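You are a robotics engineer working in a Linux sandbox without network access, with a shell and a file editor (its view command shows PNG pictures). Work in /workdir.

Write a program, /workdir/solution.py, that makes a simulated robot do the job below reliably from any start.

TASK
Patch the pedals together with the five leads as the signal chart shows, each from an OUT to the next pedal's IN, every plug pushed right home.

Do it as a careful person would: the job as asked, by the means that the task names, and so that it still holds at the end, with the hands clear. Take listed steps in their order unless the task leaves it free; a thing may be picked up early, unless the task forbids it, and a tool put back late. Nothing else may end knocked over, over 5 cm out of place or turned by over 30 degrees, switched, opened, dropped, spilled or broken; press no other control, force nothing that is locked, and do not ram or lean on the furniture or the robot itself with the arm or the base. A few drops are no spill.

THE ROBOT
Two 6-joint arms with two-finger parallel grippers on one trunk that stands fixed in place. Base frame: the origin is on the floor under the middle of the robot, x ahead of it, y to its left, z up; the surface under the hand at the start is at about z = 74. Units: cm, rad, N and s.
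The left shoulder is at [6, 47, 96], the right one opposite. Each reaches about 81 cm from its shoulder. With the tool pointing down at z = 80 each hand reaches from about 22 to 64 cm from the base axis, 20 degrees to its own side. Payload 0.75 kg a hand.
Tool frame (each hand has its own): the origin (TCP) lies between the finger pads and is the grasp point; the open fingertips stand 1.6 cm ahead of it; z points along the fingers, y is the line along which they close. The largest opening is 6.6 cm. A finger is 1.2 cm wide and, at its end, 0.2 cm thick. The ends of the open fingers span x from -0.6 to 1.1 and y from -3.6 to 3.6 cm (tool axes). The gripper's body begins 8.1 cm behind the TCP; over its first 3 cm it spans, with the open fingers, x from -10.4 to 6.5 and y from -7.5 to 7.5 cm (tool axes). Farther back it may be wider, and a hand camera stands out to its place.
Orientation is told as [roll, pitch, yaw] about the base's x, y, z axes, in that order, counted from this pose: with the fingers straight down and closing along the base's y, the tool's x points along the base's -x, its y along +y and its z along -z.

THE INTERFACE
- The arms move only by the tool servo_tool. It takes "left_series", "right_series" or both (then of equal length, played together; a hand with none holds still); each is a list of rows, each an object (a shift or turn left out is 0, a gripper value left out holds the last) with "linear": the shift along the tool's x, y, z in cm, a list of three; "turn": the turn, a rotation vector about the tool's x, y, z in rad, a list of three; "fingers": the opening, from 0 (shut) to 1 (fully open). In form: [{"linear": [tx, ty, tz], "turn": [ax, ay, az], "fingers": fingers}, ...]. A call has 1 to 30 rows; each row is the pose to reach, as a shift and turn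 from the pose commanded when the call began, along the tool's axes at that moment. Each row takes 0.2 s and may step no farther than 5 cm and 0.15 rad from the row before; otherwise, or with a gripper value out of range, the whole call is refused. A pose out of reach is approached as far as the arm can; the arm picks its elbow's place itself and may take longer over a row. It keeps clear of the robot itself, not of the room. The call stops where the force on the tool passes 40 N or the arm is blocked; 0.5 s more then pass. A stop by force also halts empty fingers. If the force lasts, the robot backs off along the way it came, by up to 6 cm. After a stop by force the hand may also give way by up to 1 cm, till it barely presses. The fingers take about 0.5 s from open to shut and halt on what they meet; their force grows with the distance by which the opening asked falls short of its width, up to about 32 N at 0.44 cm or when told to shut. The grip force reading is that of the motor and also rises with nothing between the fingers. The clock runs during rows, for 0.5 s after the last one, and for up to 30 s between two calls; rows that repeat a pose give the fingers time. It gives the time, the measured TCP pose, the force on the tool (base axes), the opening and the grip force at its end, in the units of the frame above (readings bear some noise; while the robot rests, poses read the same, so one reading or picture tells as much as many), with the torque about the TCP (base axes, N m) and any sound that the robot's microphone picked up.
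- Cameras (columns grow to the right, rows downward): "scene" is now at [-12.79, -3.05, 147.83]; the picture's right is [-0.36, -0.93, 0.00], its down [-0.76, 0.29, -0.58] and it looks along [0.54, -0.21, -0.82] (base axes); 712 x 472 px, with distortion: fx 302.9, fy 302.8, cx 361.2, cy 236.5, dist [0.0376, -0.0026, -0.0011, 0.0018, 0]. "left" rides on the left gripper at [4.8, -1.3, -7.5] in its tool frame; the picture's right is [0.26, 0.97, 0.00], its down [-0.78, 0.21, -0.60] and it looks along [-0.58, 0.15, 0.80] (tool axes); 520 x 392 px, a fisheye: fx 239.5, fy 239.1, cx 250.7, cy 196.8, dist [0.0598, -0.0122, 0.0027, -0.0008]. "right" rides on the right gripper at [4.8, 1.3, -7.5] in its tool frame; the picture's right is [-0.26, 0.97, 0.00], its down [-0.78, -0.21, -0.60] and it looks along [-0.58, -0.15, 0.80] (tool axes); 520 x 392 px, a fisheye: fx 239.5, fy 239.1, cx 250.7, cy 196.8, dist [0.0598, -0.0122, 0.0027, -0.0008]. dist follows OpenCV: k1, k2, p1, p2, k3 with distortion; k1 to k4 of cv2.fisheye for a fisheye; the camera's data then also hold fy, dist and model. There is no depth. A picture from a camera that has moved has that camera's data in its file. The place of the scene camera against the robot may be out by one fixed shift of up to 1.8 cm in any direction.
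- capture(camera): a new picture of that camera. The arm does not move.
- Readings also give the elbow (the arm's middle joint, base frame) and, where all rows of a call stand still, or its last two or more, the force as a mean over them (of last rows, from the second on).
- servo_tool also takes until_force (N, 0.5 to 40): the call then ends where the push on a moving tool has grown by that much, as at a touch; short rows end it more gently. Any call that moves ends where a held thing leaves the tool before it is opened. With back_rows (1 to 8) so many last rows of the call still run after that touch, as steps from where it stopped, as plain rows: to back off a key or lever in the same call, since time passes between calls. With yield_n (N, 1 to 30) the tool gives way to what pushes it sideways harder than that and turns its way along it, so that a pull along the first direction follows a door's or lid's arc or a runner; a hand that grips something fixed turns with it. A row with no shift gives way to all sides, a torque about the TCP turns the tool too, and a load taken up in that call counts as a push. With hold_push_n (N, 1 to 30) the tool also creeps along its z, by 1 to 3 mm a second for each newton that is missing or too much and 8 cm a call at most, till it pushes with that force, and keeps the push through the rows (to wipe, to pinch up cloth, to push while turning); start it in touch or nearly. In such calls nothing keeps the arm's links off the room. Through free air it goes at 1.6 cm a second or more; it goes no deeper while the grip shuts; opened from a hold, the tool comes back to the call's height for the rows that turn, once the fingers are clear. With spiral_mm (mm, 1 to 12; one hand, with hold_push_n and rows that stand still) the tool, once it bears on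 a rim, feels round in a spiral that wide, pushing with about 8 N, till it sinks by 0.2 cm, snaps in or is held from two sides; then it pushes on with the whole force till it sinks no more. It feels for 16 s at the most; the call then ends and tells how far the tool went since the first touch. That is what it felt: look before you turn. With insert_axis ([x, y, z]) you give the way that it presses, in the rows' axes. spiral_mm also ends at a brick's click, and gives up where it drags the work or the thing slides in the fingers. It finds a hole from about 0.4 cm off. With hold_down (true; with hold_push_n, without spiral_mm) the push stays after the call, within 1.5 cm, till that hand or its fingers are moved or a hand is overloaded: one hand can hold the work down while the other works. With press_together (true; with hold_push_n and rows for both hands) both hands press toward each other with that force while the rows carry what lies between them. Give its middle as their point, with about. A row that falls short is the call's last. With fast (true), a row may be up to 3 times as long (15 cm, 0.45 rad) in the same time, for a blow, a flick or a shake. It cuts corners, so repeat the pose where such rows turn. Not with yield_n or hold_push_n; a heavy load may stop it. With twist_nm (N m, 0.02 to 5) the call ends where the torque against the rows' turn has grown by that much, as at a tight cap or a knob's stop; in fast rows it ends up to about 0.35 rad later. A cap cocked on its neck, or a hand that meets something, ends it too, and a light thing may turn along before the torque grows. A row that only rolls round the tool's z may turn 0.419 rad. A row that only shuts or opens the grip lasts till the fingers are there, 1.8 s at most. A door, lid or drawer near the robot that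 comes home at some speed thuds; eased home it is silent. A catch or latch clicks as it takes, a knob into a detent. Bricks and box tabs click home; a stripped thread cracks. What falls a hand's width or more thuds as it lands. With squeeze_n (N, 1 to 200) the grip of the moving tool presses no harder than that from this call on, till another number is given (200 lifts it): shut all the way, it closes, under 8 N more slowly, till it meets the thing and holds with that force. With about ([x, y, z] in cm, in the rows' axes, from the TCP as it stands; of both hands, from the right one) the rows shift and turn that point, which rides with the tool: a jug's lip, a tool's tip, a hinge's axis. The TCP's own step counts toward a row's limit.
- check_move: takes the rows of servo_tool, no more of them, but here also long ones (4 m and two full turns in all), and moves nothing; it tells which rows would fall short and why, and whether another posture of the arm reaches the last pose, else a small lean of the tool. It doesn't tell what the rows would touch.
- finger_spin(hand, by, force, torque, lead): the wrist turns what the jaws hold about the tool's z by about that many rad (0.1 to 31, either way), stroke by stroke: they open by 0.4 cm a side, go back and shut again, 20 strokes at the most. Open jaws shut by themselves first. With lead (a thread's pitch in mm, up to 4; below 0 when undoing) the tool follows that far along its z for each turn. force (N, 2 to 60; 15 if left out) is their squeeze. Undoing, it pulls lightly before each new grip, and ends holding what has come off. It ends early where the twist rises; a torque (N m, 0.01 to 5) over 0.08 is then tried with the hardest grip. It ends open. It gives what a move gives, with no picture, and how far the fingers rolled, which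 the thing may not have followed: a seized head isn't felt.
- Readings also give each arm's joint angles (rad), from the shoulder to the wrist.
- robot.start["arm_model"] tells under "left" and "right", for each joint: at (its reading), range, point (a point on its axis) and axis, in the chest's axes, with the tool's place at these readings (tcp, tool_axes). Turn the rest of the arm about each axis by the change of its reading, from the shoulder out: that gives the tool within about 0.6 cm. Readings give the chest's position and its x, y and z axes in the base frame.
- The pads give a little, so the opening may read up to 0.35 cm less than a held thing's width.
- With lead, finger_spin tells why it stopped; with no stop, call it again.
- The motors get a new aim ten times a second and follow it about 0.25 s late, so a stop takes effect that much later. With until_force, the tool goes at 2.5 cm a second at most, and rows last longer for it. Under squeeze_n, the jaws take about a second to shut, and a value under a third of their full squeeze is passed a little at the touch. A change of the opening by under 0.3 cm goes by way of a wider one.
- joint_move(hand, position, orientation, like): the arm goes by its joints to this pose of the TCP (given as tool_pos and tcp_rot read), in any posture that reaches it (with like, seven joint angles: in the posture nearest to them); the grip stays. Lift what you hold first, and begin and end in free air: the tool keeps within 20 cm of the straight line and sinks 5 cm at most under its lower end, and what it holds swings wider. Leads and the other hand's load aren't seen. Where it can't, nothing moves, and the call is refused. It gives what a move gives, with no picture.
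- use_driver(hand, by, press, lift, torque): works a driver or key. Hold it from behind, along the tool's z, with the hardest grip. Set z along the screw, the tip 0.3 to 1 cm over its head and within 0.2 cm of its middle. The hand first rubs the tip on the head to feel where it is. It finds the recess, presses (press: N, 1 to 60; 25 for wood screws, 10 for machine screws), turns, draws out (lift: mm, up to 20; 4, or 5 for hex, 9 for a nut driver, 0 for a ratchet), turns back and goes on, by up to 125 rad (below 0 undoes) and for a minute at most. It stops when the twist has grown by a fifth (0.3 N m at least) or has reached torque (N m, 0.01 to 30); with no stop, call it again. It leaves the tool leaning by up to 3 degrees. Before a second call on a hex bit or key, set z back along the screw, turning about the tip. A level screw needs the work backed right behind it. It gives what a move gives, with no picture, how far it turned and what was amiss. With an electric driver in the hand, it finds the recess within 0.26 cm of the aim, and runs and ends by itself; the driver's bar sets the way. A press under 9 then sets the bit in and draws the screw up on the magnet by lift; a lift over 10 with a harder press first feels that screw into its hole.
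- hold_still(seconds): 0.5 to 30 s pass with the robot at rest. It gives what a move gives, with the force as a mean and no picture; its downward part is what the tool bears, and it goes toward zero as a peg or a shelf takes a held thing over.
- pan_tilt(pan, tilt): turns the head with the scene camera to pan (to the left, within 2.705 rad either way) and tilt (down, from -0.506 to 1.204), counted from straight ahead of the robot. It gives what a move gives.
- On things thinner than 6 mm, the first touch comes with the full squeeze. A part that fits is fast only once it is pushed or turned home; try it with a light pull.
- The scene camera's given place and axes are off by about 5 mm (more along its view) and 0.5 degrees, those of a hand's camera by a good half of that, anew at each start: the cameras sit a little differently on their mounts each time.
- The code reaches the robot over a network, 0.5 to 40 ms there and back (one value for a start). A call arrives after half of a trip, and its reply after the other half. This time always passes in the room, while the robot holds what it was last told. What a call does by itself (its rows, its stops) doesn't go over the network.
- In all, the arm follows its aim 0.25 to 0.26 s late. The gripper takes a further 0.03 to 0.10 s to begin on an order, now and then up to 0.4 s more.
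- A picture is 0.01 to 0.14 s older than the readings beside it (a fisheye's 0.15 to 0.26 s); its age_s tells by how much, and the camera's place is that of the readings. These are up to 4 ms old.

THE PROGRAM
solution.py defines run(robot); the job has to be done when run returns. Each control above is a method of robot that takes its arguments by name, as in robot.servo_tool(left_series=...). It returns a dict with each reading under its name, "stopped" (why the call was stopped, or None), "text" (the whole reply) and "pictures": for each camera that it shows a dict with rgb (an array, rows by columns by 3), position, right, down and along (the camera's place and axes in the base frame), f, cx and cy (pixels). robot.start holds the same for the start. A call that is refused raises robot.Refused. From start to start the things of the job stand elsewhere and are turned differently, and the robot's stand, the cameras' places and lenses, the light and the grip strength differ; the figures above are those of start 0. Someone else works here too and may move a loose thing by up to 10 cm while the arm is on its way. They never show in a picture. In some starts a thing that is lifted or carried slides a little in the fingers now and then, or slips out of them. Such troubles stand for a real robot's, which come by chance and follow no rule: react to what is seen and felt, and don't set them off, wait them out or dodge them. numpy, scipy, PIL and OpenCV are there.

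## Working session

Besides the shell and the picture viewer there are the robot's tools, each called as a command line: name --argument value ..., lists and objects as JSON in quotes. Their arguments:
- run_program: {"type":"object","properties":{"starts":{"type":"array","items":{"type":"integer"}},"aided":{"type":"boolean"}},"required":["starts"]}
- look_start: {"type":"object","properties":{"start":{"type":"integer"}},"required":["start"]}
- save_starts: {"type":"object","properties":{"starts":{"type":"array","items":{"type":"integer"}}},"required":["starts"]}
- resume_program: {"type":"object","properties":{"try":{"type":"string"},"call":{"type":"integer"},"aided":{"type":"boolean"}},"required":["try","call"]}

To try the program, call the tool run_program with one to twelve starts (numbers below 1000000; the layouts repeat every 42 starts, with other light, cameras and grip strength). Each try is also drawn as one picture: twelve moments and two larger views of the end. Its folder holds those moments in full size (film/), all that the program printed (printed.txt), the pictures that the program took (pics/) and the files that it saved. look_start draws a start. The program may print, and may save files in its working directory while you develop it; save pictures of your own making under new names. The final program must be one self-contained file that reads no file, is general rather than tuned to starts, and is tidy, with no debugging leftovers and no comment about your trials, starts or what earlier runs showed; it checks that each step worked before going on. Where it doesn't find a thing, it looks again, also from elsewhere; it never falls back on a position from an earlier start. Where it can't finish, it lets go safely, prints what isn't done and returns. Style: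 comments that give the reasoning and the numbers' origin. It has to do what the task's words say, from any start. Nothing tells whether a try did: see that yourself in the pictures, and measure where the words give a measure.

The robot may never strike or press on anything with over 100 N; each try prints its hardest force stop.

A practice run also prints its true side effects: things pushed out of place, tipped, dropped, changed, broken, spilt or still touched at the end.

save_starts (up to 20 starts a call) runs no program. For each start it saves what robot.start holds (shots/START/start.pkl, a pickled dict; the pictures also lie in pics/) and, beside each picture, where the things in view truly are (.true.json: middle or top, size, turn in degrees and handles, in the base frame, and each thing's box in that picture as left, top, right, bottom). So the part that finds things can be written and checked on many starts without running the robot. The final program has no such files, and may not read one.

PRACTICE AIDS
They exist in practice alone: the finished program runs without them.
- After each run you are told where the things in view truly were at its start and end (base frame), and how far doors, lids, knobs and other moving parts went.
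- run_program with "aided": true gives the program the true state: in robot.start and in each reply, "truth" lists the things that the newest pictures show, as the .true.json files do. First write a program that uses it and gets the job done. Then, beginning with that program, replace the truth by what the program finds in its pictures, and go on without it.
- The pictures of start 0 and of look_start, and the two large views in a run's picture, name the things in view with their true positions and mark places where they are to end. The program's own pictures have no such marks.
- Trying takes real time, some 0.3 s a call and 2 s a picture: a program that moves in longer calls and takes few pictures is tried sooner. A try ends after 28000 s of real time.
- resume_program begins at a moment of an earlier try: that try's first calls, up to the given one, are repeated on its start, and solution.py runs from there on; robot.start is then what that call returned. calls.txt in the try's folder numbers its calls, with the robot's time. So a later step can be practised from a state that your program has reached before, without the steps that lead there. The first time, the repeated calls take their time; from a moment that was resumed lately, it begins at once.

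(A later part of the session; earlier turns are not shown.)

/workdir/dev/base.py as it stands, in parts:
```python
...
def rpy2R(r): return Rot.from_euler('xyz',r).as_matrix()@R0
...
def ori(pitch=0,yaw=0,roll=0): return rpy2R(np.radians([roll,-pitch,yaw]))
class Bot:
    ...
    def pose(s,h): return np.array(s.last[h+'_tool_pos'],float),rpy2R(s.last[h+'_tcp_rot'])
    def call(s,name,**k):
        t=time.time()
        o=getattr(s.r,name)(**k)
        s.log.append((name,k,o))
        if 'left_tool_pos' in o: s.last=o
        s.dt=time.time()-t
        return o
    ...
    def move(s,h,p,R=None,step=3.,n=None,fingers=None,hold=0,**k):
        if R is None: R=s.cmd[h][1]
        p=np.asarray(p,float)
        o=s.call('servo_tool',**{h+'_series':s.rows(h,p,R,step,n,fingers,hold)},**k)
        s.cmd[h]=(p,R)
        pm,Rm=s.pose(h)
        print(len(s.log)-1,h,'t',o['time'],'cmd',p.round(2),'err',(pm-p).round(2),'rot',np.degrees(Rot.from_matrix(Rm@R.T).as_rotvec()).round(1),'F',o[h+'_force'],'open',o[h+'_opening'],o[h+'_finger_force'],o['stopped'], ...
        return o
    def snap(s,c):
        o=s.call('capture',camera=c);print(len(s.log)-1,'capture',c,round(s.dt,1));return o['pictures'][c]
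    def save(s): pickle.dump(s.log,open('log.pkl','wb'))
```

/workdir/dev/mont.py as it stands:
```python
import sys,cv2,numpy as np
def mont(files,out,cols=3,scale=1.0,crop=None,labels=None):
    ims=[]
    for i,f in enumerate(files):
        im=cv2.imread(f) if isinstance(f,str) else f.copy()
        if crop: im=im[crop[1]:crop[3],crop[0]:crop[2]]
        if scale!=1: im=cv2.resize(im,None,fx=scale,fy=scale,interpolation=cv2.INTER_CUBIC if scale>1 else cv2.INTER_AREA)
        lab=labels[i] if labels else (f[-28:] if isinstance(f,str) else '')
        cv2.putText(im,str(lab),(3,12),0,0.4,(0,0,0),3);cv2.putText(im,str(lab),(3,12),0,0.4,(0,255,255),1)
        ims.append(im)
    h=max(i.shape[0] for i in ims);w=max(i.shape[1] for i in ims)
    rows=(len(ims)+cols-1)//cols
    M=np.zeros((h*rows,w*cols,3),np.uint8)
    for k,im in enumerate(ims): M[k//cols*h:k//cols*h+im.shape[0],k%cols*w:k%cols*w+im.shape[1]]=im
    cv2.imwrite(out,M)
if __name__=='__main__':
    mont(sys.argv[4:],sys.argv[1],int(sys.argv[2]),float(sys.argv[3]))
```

View /workdir/tmp/a.png

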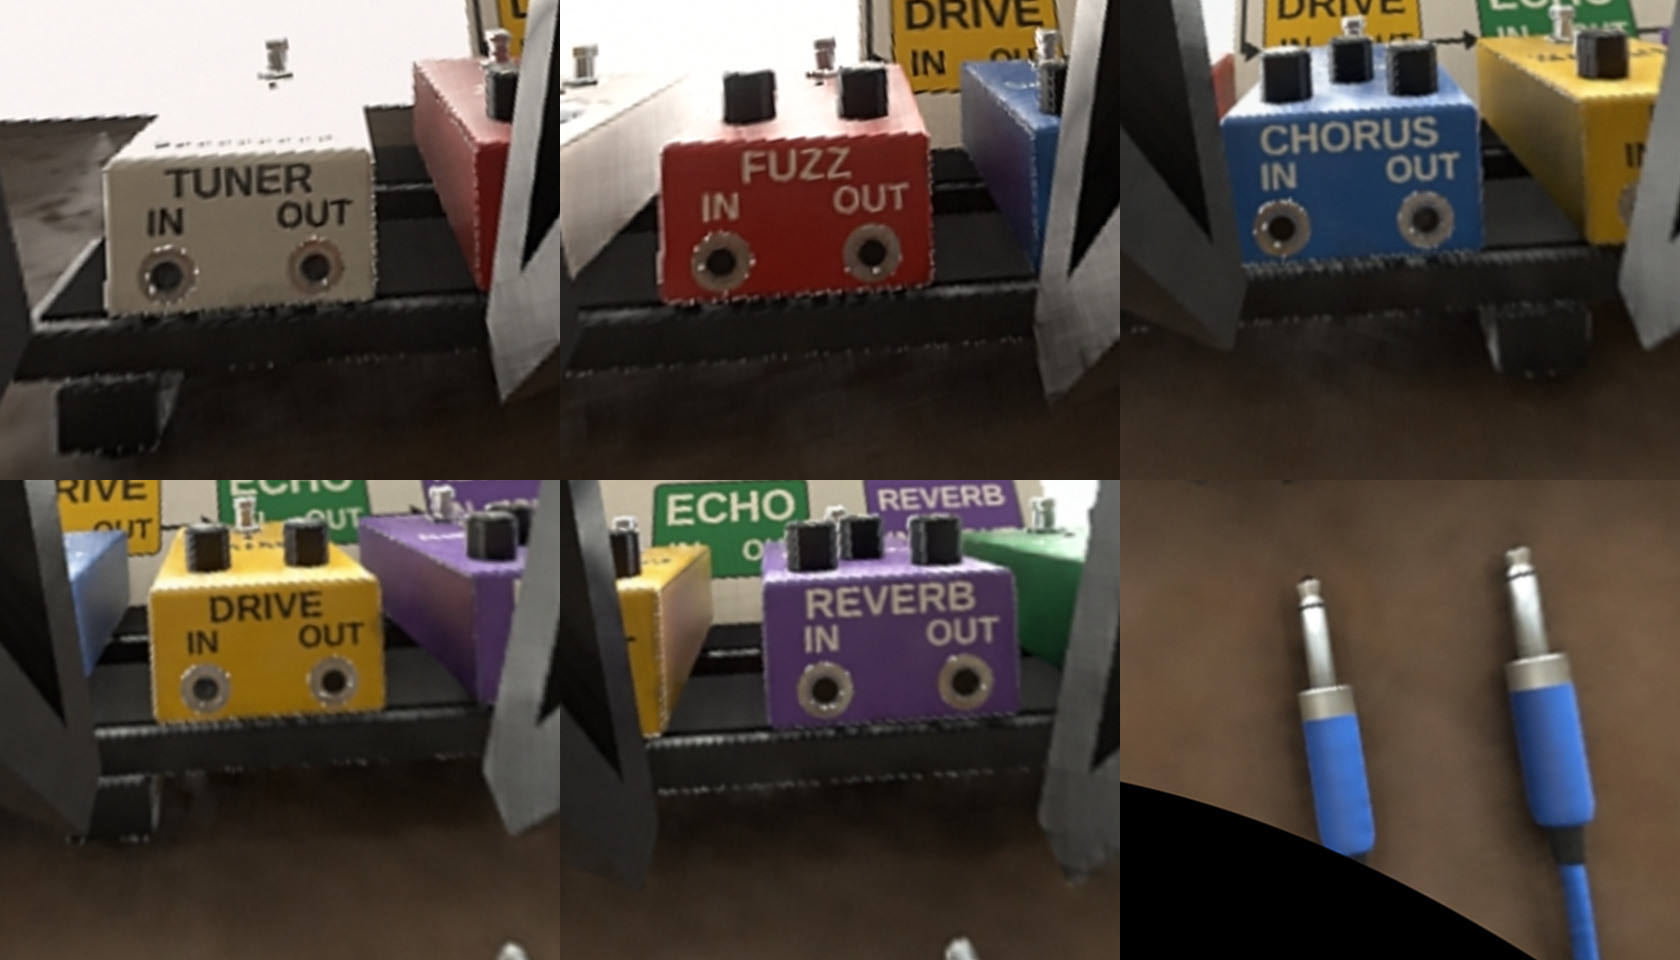

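View /workdir/tmp/b.png

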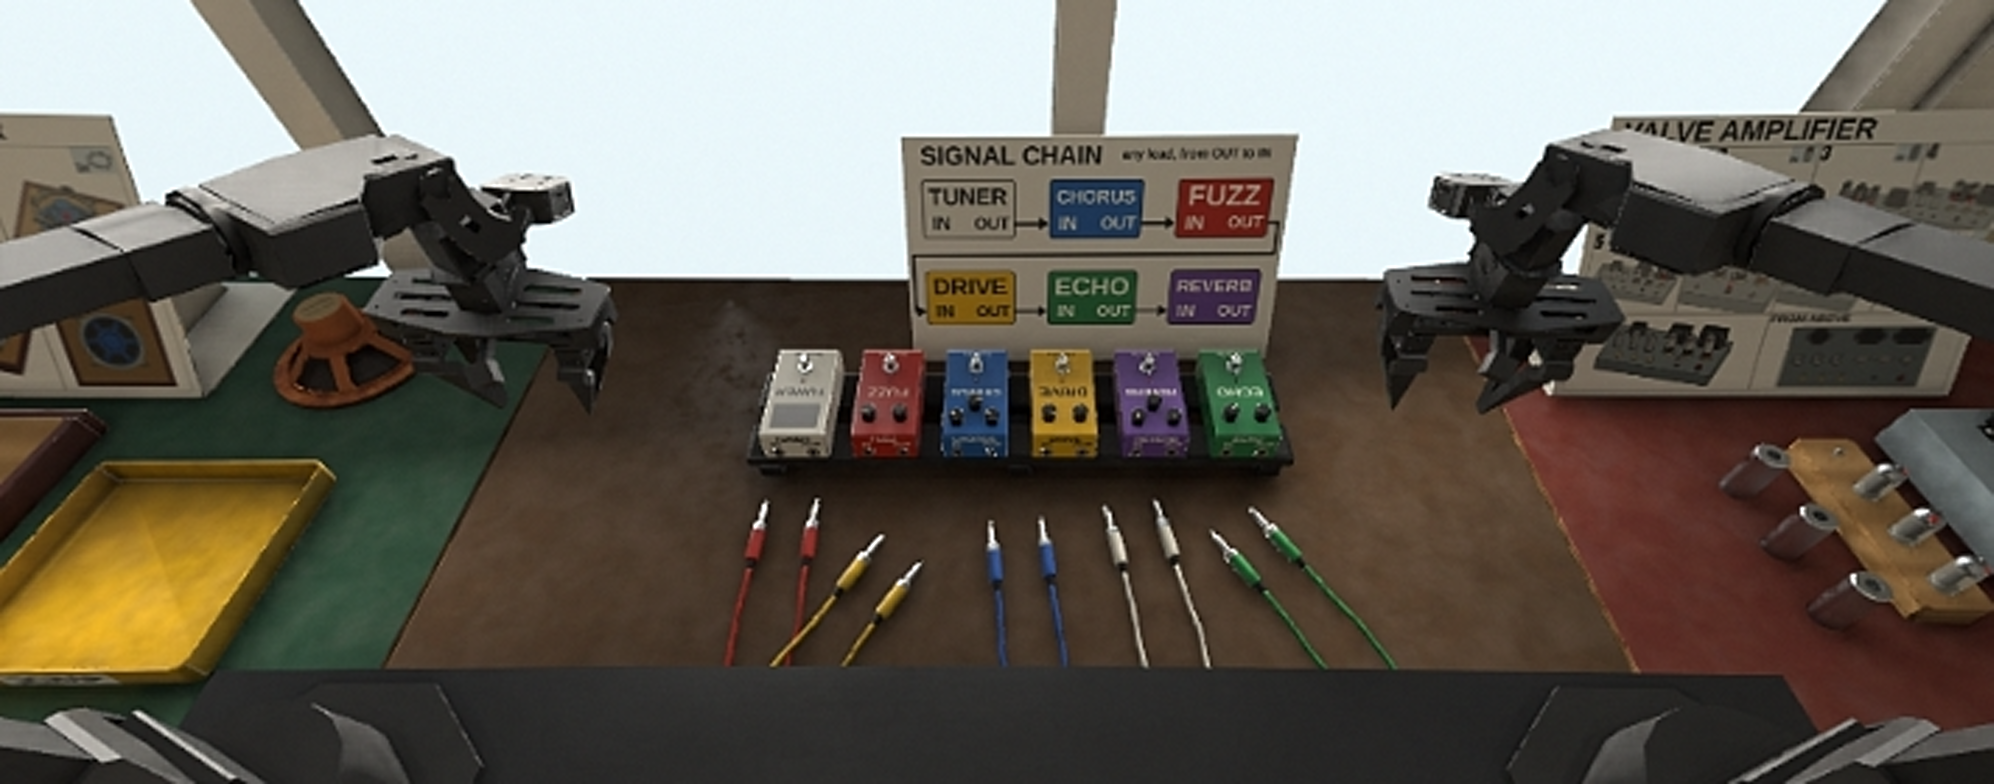

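```bash
cd /workdir; cat >> dev/base.py <<'E'
class Kin:
    def __init__(s,start,h):
        m=start['arm_model'][h];k=[0,1,3,4,5,6]
        s.k=k
        s.at=np.array(m['at'])[k];s.pt=np.array(m['point'])[k]+[0,0,96.];s.ax=np.array(m['axis'])[k]
        s.ax/=np.linalg.norm(s.ax,axis=1)[:,None]
        s.rng=np.array(m['range'])[k]
        s.tcp=np.array(m['tcp'])+[0,0,96.];U,_,V=np.linalg.svd(np.array(m['tool_axes']).T);s.R=U@V
    def fk(s,q,jac=False):
        R=np.eye(3);t=np.zeros(3);P=[];A=[]
        for i in range(6):
            P.append(R@s.pt[i]+t);A.append(R@s.ax[i])
            Ri=cv2.Rodrigues(s.ax[i]*(q[i]-s.at[i]))[0]
            t=t+R@(s.pt[i]-Ri@s.pt[i]);R=R@Ri
        p=R@s.tcp+t
        if not jac: return p,R@s.R
        A=np.array(A);J=np.vstack([np.cross(A,p-np.array(P)).T,A.T])
        return p,R@s.R,J
    def ik(s,p,R,q):
        q=np.array(q,float)
        for _ in range(40):
            p1,R1,J=s.fk(q,True)
            e=np.r_[p-p1,20*cv2.Rodrigues(R@R1.T)[0].ravel()];J[3:]*=20
            if np.linalg.norm(e)<1e-4:break
            dq=np.linalg.solve(J.T@J+.05*np.eye(6),J.T@e)
            q=np.clip(q+dq*min(1,.4/np.abs(dq).max()),s.rng[:,0],s.rng[:,1])
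        return q,np.linalg.norm(e)
E
cat > dev/e1.py <<'E'
def plug(b,name,near):
    t=[x for x in b.log[-1][2]['truth'] if x['name']==name+' plug']
    t.sort(key=lambda x:np.linalg.norm(np.array(x['centre'])-near))
    for x in t: print('   ',x['name'],x['centre'],x['yaw']+90,x['tilt'])
    return t[0]
def run(robot):
    b=Bot(robot);h='right'
    K=Kin(robot.start,h)
    def mv(*a,**k):
        o=b.move(h,*a,**k);q=np.array(o[h+'_joint angles'])[K.k]
        qc,_=K.ik(*b.cmd[h],q);print('      dq',((q-qc)*1000).round(0),'fk',(K.fk(q)[0]-b.pose(h)[0]).round(2),'M',o[h+'_moment'])
        return o
    try:
        b.move('left',[33,35,99],ori(0))
        o=b.call('joint_move',hand=h,position=[30,-17,85],orientation=[0,-0.35,0.157]);print(o['text'])
        b.cmd[h]=(np.array([30,-17,85.]),rpy2R([0,-0.35,0.157]))
        mv([30,-17,85],ori(20,9))
        print(b.call('check_move',right_series=[{'linear':[0,0,5]},{'linear':[15,0,0]},{'linear':[0,80,0]}])['text'])
        g=np.array([36,-16.7,74.65])-2*np.array([np.cos(.157),np.sin(.157),0])
        mv(g+[-1,0,4.5],fingers=.55);b.snap(h)
        for z in (2.5,2,1.6,1.2,.8,.4):
            mv(g+[-.3,0,z])
        b.snap(h);plug(b,'white',g)
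        mv(g+[-.3,0,.4],fingers=0);b.snap(h);plug(b,'white',g)
        mv(g+[-.3,0,4]);b.snap(h);plug(b,'white',g)
        mv([35.5,-14.45,78.5],ori(20,0));b.snap(h);plug(b,'white',g)
        b.call('pan_tilt',pan=0,tilt=0.85);b.snap('scene')
    finally: b.save()
E
cat dev/base.py dev/e1.py > solution.py
```

```text
(no output)
```

run_program --starts '[0]' --aided true

```text
start 0: the program ran to its end; ended at 15 s after 21 calls; force stops 1, the hardest at 43 N; side effects: patch white b is still touched; picture: runs/006_start0/film.png
truly, at the start (base frame, cm): red patch lead middle [23.9, 21.6, 74.3]; red plug middle [35.6, 24.2, 74.6], turned -91.0 degrees; red plug middle [35.8, 18.9, 74.6], turned -89.0 degrees; yellow patch lead middle [20.6, 17.3, 74.5]; yellow plug middle [32.0, 13.3, 74.7], turned -120.0 degrees; yellow plug middle [29.3, 9.2, 74.6], turned -122.0 degrees; blue patch lead middle [21.8, -3.4, 74.3]; blue plug middle [33.2, 0.5, 74.6], turned -83.0 degrees; blue plug middle [33.8, -4.6, 74.6], turned -83.0 degrees; white patch lead middle [24.0, -15.9, 74.3]; white plug middle [35.2, -11.5, 74.6], turned -81.0 degrees; white plug middle [36.0, -16.7, 74.6], turned -81.0 degrees; green patch lead middle [23.9, -31.3, 74.3]; green plug middle [32.7, -23.0, 74.6], turned -59.0 degrees; green plug middle [35.4, -27.5, 74.6], turned -59.0 degrees; pedalboard middle [48.4, -2.1, 78.5], turned -90.0 degrees
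truly, at the end (base frame, cm): red patch lead middle [23.9, 21.6, 74.3]; red plug middle [35.6, 24.2, 74.6], turned -91.0 degrees; red plug middle [35.8, 18.9, 74.6], turned -89.0 degrees; yellow patch lead middle [20.6, 17.3, 74.5]; yellow plug middle [32.0, 13.3, 74.7], turned -120.0 degrees; yellow plug middle [29.3, 9.2, 74.6], turned -122.0 degrees; blue patch lead middle [21.8, -3.4, 74.3]; blue plug middle [33.2, 0.5, 74.6], turned -83.0 degrees; blue plug middle [33.8, -4.6, 74.6], turned -83.0 degrees; white patch lead middle [26.3, -11.8, 75.5]; white plug middle [38.1, -10.4, 74.7], turned -96.0 degrees; white plug middle [37.9, -14.5, 78.3], turned -92.0 degrees; green patch lead middle [23.9, -31.3, 74.3]; green plug middle [32.7, -23.0, 74.6], turned -59.0 degrees; green plug middle [35.4, -27.5, 74.6], turned -59.0 degrees; pedalboard middle [48.4, -2.1, 78.5], turned -90.0 degrees
 [-0.9  0.8  0.2] F [-6.9, -7.8, 5.9] open 3.58 0.0 None [] 1.2
      dq [  1.  -0.  15.  13.   3. -15.] fk [ 0.03 -0.02  0.01] M [-0.34, 0.08, -0.17]
8 right t 7.2 cmd [ 33.72 -17.01  76.65] err [-0.43 -0.47 -0.35] rot [-0.8  0.8  0.3] F [-7.5, -8.5, 7.0] open 3.58 0.0 None [] 1.0
      dq [ -1.   2.  11.  14.   2. -17.] fk [ 0.05 -0.02  0.  ] M [-0.38, 0.07, -0.21]
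9 right t 8.0 cmd [ 33.72 -17.01  76.25] err [-0.42 -0.52 -0.37] rot [-0.9  0.8  0.1] F [-5.6, -6.9, 5.9] open 3.58 0.0 None [] 1.1
      dq [ -1.   2.  11.  12.   2. -15.] fk [0.04 0.01 0.  ] M [-0.34, 0.09, -0.22]
10 right t 8.7 cmd [ 33.72 -17.01  75.85] err [-0.36 -0.46 -0.07] rot [-0.6  0.4 -0.5] F [-13.3, -14.2, 17.8] open 3.69 3.2 None [] 1.1
      dq [ 1. -5. 12.  8.  9.  1.] fk [ 0.02 -0.03 -0.01] M [-0.06, 0.25, -0.17]
11 right t 9.4 cmd [ 33.72 -17.01  75.45] err [-0.32 -0.42  0.33] rot [-0.6  0.1 -0.8] F [-16.8, -15.4, 27.8] open 3.74 4.8 None [] 1.0
      dq [  5. -16.  13.   8.  17.   5.] fk [-0.02  0.02 -0.  ] M [-0.43, 0.38, -0.27]
12 right t 10.4 cmd [ 33.72 -17.01  75.05] err [-0.36 -0.35  0.75] rot [-0.6 -0.2 -0.9] F [-3.3, -2.0, 5.8] open 3.92 1.7 stopped in row 1 (right hand): the force on the tool passed its limit at 43 N (the readings are from after the stop); the commanded pose is now the measured one [] 1.2
      dq [ 10. -27.  14.   7.  28.  12.] fk [-0.    0.04  0.02] M [-0.02, 0.12, 0.04]
13 capture right 1.7
    white plug [36.0, -16.7, 74.6] 9.0 90
    white plug [35.2, -11.5, 74.6] 9.0 90
14 right t 11.4 cmd [ 33.72 -17.01  75.05] err [-0.35 -0.43  0.71] rot [-0.6  0.1 -0.9] F [-0.7, -1.0, 0.2] open 1.17 31.9 None [] 1.7
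      dq [  5. -27.  14.  22.  28.  -7.] fk [ 0.02 -0.02  0.02] M [0.02, -0.07, 0.06]
15 capture right 2.0
    white plug [36.0, -16.5, 74.6] 6.0 90
    white plug [35.2, -11.5, 74.6] 9.0 90
16 right t 12.4 cmd [ 33.72 -17.01  78.65] err [-0.57 -0.69 -0.26] rot [-1.4  0.8 -1. ] F [1.4, 2.2, -8.8] open 1.17 32.0 None [] 1.6
      dq [ 5. -2. 12.  9. 23.  7.] fk [ 0.   -0.02 -0.01] M [0.32, -0.1, 0.15]
17 capture right 1.6
    white plug [35.8, -16.8, 77.2] 6.0 89
    white plug [35.2, -11.5, 74.6] 9.0 90
18 right t 13.3 cmd [ 35.5  -14.45  78.5 ] err [-0.34 -0.62  0.91] rot [-0.4 -0.3 -0.6] F [-6.5, -12.1, 3.4] open 1.17 32.2 None [] 2.2
      dq [  3. -34.  25.  -6.  19.  13.] fk [ 0.   -0.04 -0.02] M [0.2, -0.11, 0.22]
19 capture right 1.8
    white plug [37.8, -14.6, 78.3] -2.0 90
    white plug [36.5, -10.9, 74.7] -4.0 90
21 capture scene 2.0
```

```bash
cd /workdir; head -48 runs/006_start0/printed.txt | grep -v '^left\|^chest'; python3 dev/mont.py tmp/a.png 3 1.3 $(ls runs/006_start0/pics/*.png | tail -6)
```

```text
1 left t 2.2 cmd [33. 35. 99.] err [ 0.07 -0.23 -0.22] rot [-0.1  0.8  0. ] F [11.2, -5.8, 4.4] open 6.58 0.0 None [] 4.0
time: 3.9
right_tool_pos: [29.91, -17.32, 83.76]
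right_tcp_rot: [-0.03, -0.328, 0.159]
right_force: [8.3, 11.5, -4.6]
right_moment: [-0.27, 0.14, -0.11]
right_opening: 6.6
right_finger_force: 0.2
right_joint angles: [1.031, 0.234, 0.0, 2.119, -0.454, 0.648, 1.222]
right_elbow: [12.77, -35.89, 124.18]
head pan, tilt: [-0.368, 0.956]
3 right t 4.6 cmd [ 30. -17.  85.] err [-0.11 -0.34 -1.26] rot [-1.8  0.8 -0.4] F [7.8, 11.4, -5.2] open 6.6 0.0 None [] 1.6
      dq [-2. 35. -2. -4.  4.  7.] fk [ 0.03 -0.09 -0.03] M [-0.35, 0.15, -0.18]
right hand would fall short: row 2, 3 (row 2: the arm would meet the robot's body; short by 6.8 cm and 0.0 rad; no clear posture reaches the last pose from here)
5 right t 5.7 cmd [ 33.02 -17.01  79.15] err [-0.46 -0.52 -0.4 ] rot [-0.8  0.9  0.2] F [-7.0, -9.8, 5.2] open 3.58 0.0 None [] 2.4
      dq [  1.   0.  14.  12.   2. -14.] fk [-0.03  0.02  0.02] M [-0.3, 0.13, -0.2]
6 capture right 3.3
7 right t 6.5 cmd [ 33.72 -17.01  77.15] err [-0.53 -0.52 -0.36] rot [-0.9  0.8  0.2] F [-6.9, -7.8, 5.9] open 3.58 0.0 None [] 1.2
      dq [  1.  -0.  15.  13.   3. -15.] fk [ 0.03 -0.02  0.01] M [-0.34, 0.08, -0.17]
8 right t 7.2 cmd [ 33.72 -17.01  76.65] err [-0.43 -0.47 -0.35] rot [-0.8  0.8  0.3] F [-7.5, -8.5, 7.0] open 3.58 0.0 None [] 1.0
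      dq [ -1.   2.  11.  14.   2. -17.] fk [ 0.05 -0.02  0.  ] M [-0.38, 0.07, -0.21]
9 right t 8.0 cmd [ 33.72 -17.01  76.25] err [-0.42 -0.52 -0.37] rot [-0.9  0.8  0.1] F [-5.6, -6.9, 5.9] open 3.58 0.0 None [] 1.1
      dq [ -1.   2.  11.  12.   2. -15.] fk [0.04 0.01 0.  ] M [-0.34, 0.09, -0.22]
10 right t 8.7 cmd [ 33.72 -17.01  75.85] err [-0.36 -0.46 -0.07] rot [-0.6  0.4 -0.5] F [-13.3, -14.2, 17.8] open 3.69 3.2 None [] 1.1
      dq [ 1. -5. 12.  8.  9.  1.] fk [ 0.02 -0.03 -0.01] M [-0.06, 0.25, -0.17]
11 right t 9.4 cmd [ 33.72 -17.01  75.45] err [-0.32 -0.42  0.33] rot [-0.6  0.1 -0.8] F [-16.8, -15.4, 27.8] open 3.74 4.8 None [] 1.0
      dq [  5. -16.  13.   8.  17.   5.] fk [-0.02  0.02 -0.  ] M [-0.43, 0.38, -0.27]
12 right t 10.4 cmd [ 33.72 -17.01  75.05] err [-0.36 -0.35  0.75] rot [-0.6 -0.2 -0.9] F [-3.3, -2.0, 5.8] open 3.92 1.7 stopped in row 1 (right hand): the force on the tool passed its limit at 43 N (the readings are from after the stop); the commanded pose is now the measured one [] 1.2
      dq [ 10. -27.  14.   7.  28.  12.] fk [-0.    0.04  0.02] M [-0.02, 0.12, 0.04]
13 capture right 1.7
    white plug [36.0, -16.7, 74.6] 9.0 90
    white plug [35.2, -11.5, 74.6] 9.0 90
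14 right t 11.4 cmd [ 33.72 -17.01  75.05] err [-0.35 -0.43  0.71] rot [-0.6  0.1 -0.9] F [-0.7, -1.0, 0.2] open 1.17 31.9 None [] 1.7
      dq [  5. -27.  14.  22.  28.  -7.] fk [ 0.02 -0.02  0.02] M [0.02, -0.07, 0.06]
15 capture right 2.0
    white plug [36.0, -16.5, 74.6] 6.0 90
    white plug [35.2, -11.5, 74.6] 9.0 90
16 right t 12.4 cmd [ 33.72 -17.01  78.65] err [-0.57 -0.69 -0.26] rot [-1.4  0.8 -1. ] F [1.4, 2.2, -8.8] open 1.17 32.0 None [] 1.6
```

View /workdir/tmp/a.png

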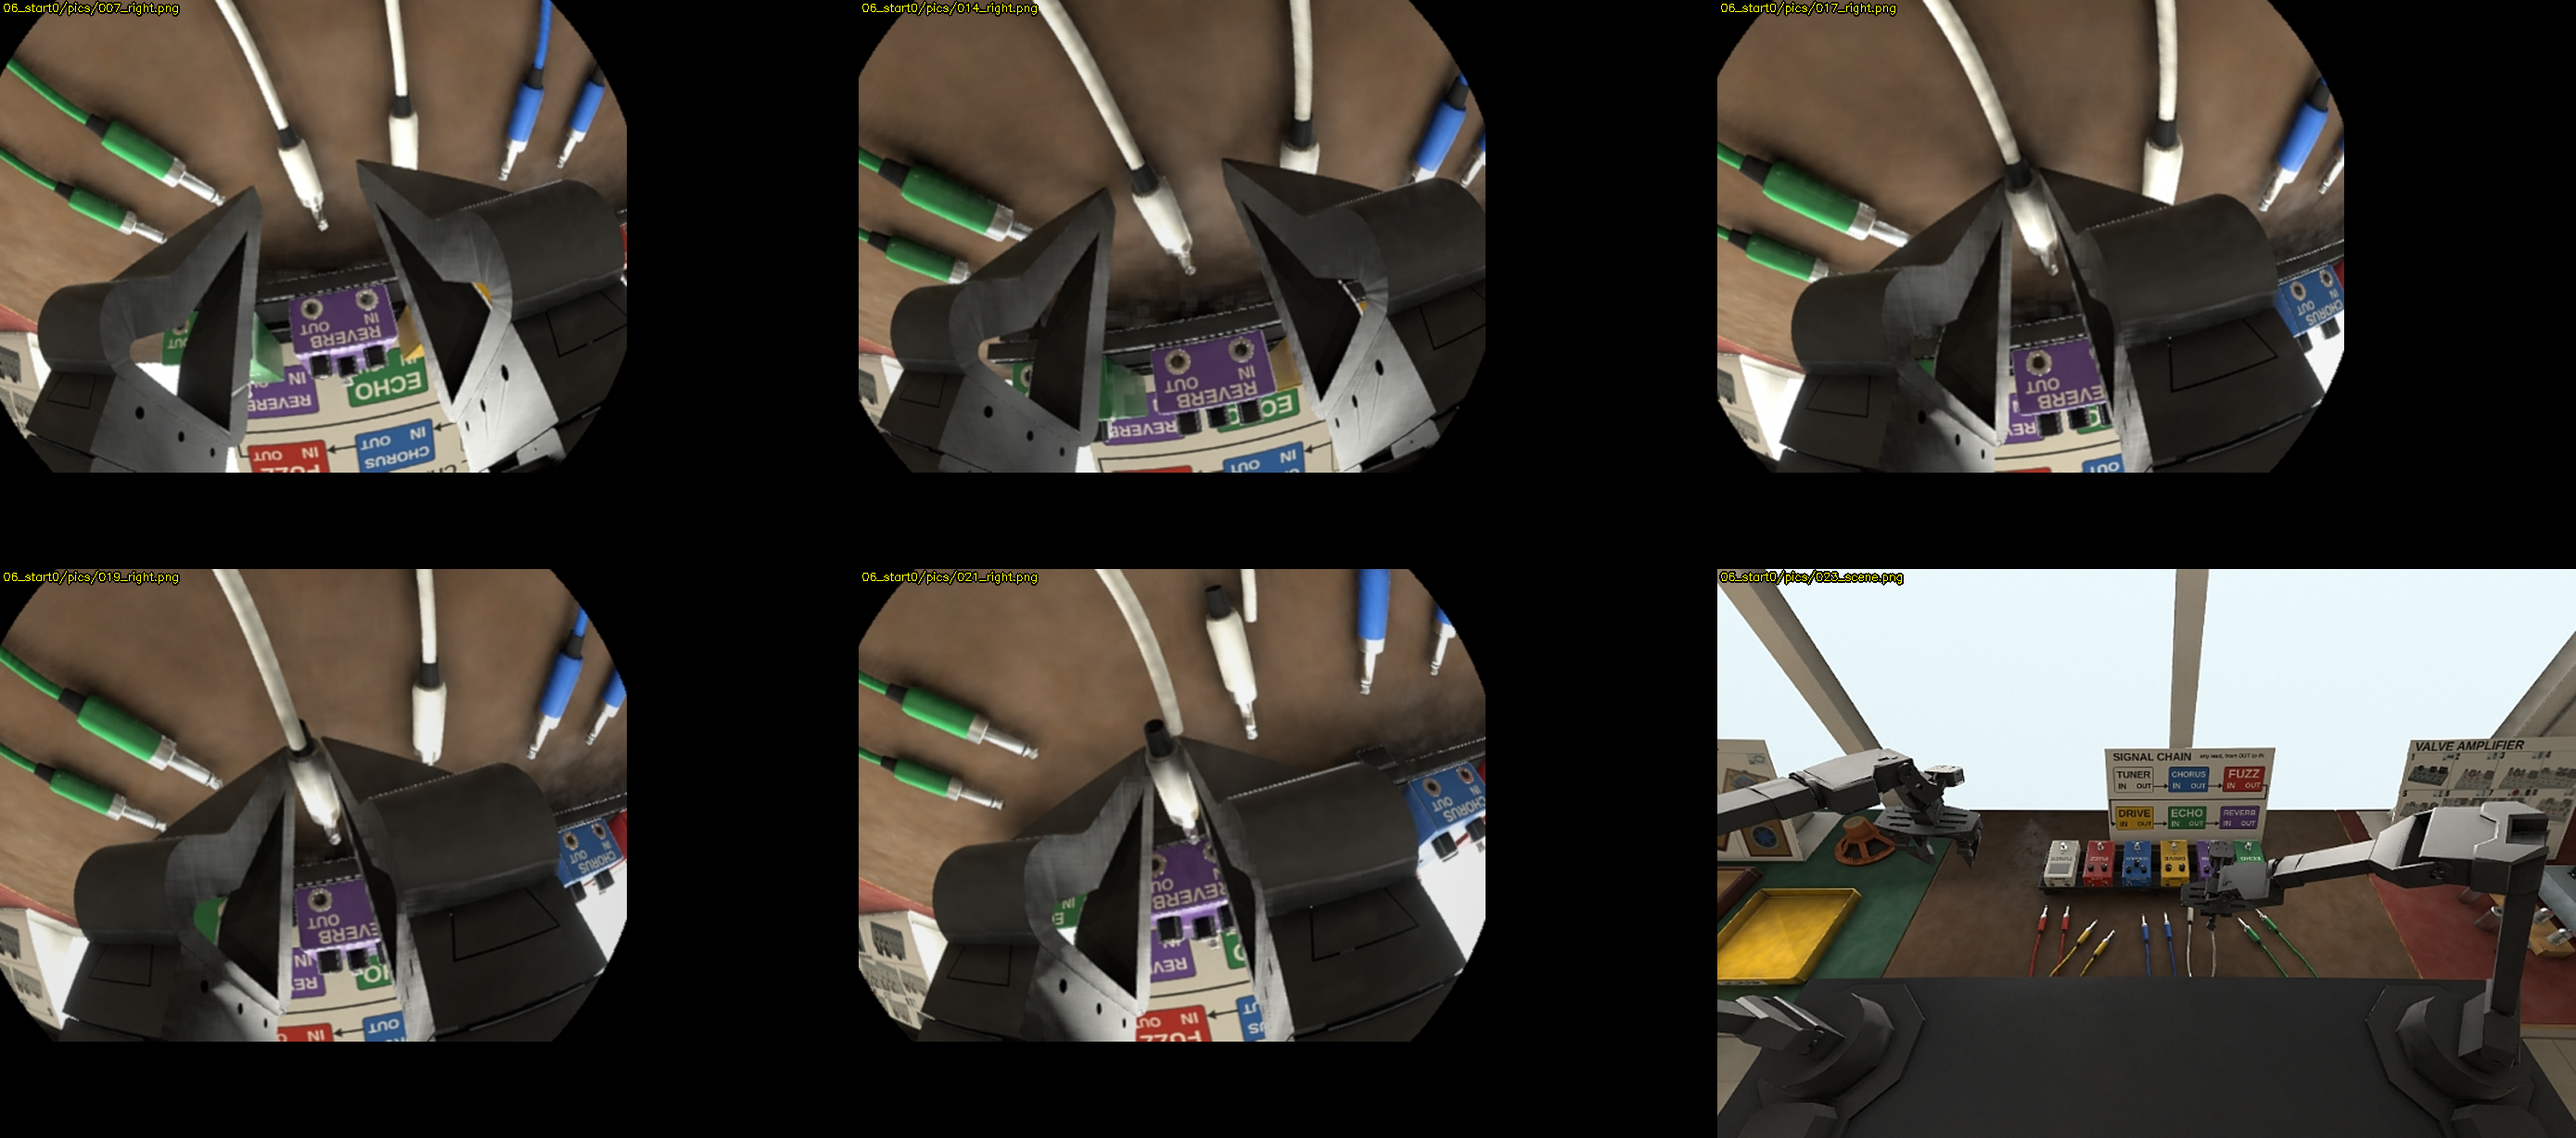

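```bash
cd /workdir; cat > dev/e1.py <<'E'
def run(robot):
    b=Bot(robot)
    pb=[x for x in robot.start['truth'] if x['name']=='pedalboard'][0]
    c=np.array(pb['centre']);a=np.radians(pb['yaw']+90);u=np.array([np.cos(a),np.sin(a),0]);v=np.array([-u[1],u[0],0])
    rng=np.random.default_rng(1)
    try:
        b.move('left',[36,40,99],ori(0));b.move('right',[36,-40,99],ori(0))
        b.call('pan_tilt',pan=0,tilt=0.9);b.snap('scene')
        for h,sg in(('left',1),('right',-1)):
            for k,y in enumerate((23.75,14.25,4.75)):
                f=c-5.8*u+sg*y*v;f[2]=80
                p=f-7*u;R=ori(15,np.degrees(a))
                if k==0: b.move(h,p+[0,0,10],R,hold=1);b.snap(h)
                b.move(h,p,R,hold=1);b.snap(h)
                for i in range(6):
                    s=[1.5,.5,1.5,.5,1.5,.5][i]
                    b.move(h,p+rng.uniform(-s,s,3),Rot.from_rotvec(rng.uniform(-s,s,3)*.04).as_matrix()@R,hold=1)
                    if i in(1,4): b.snap(h)
                b.move(h,f-3*u+[0,0,1.5],ori(30,np.degrees(a)),hold=1);b.snap(h)
            b.move(h,[36,40*sg,99],ori(0))
    finally: b.save()
E
cat dev/base.py dev/e1.py > solution.py
```

```text
(no output)
```

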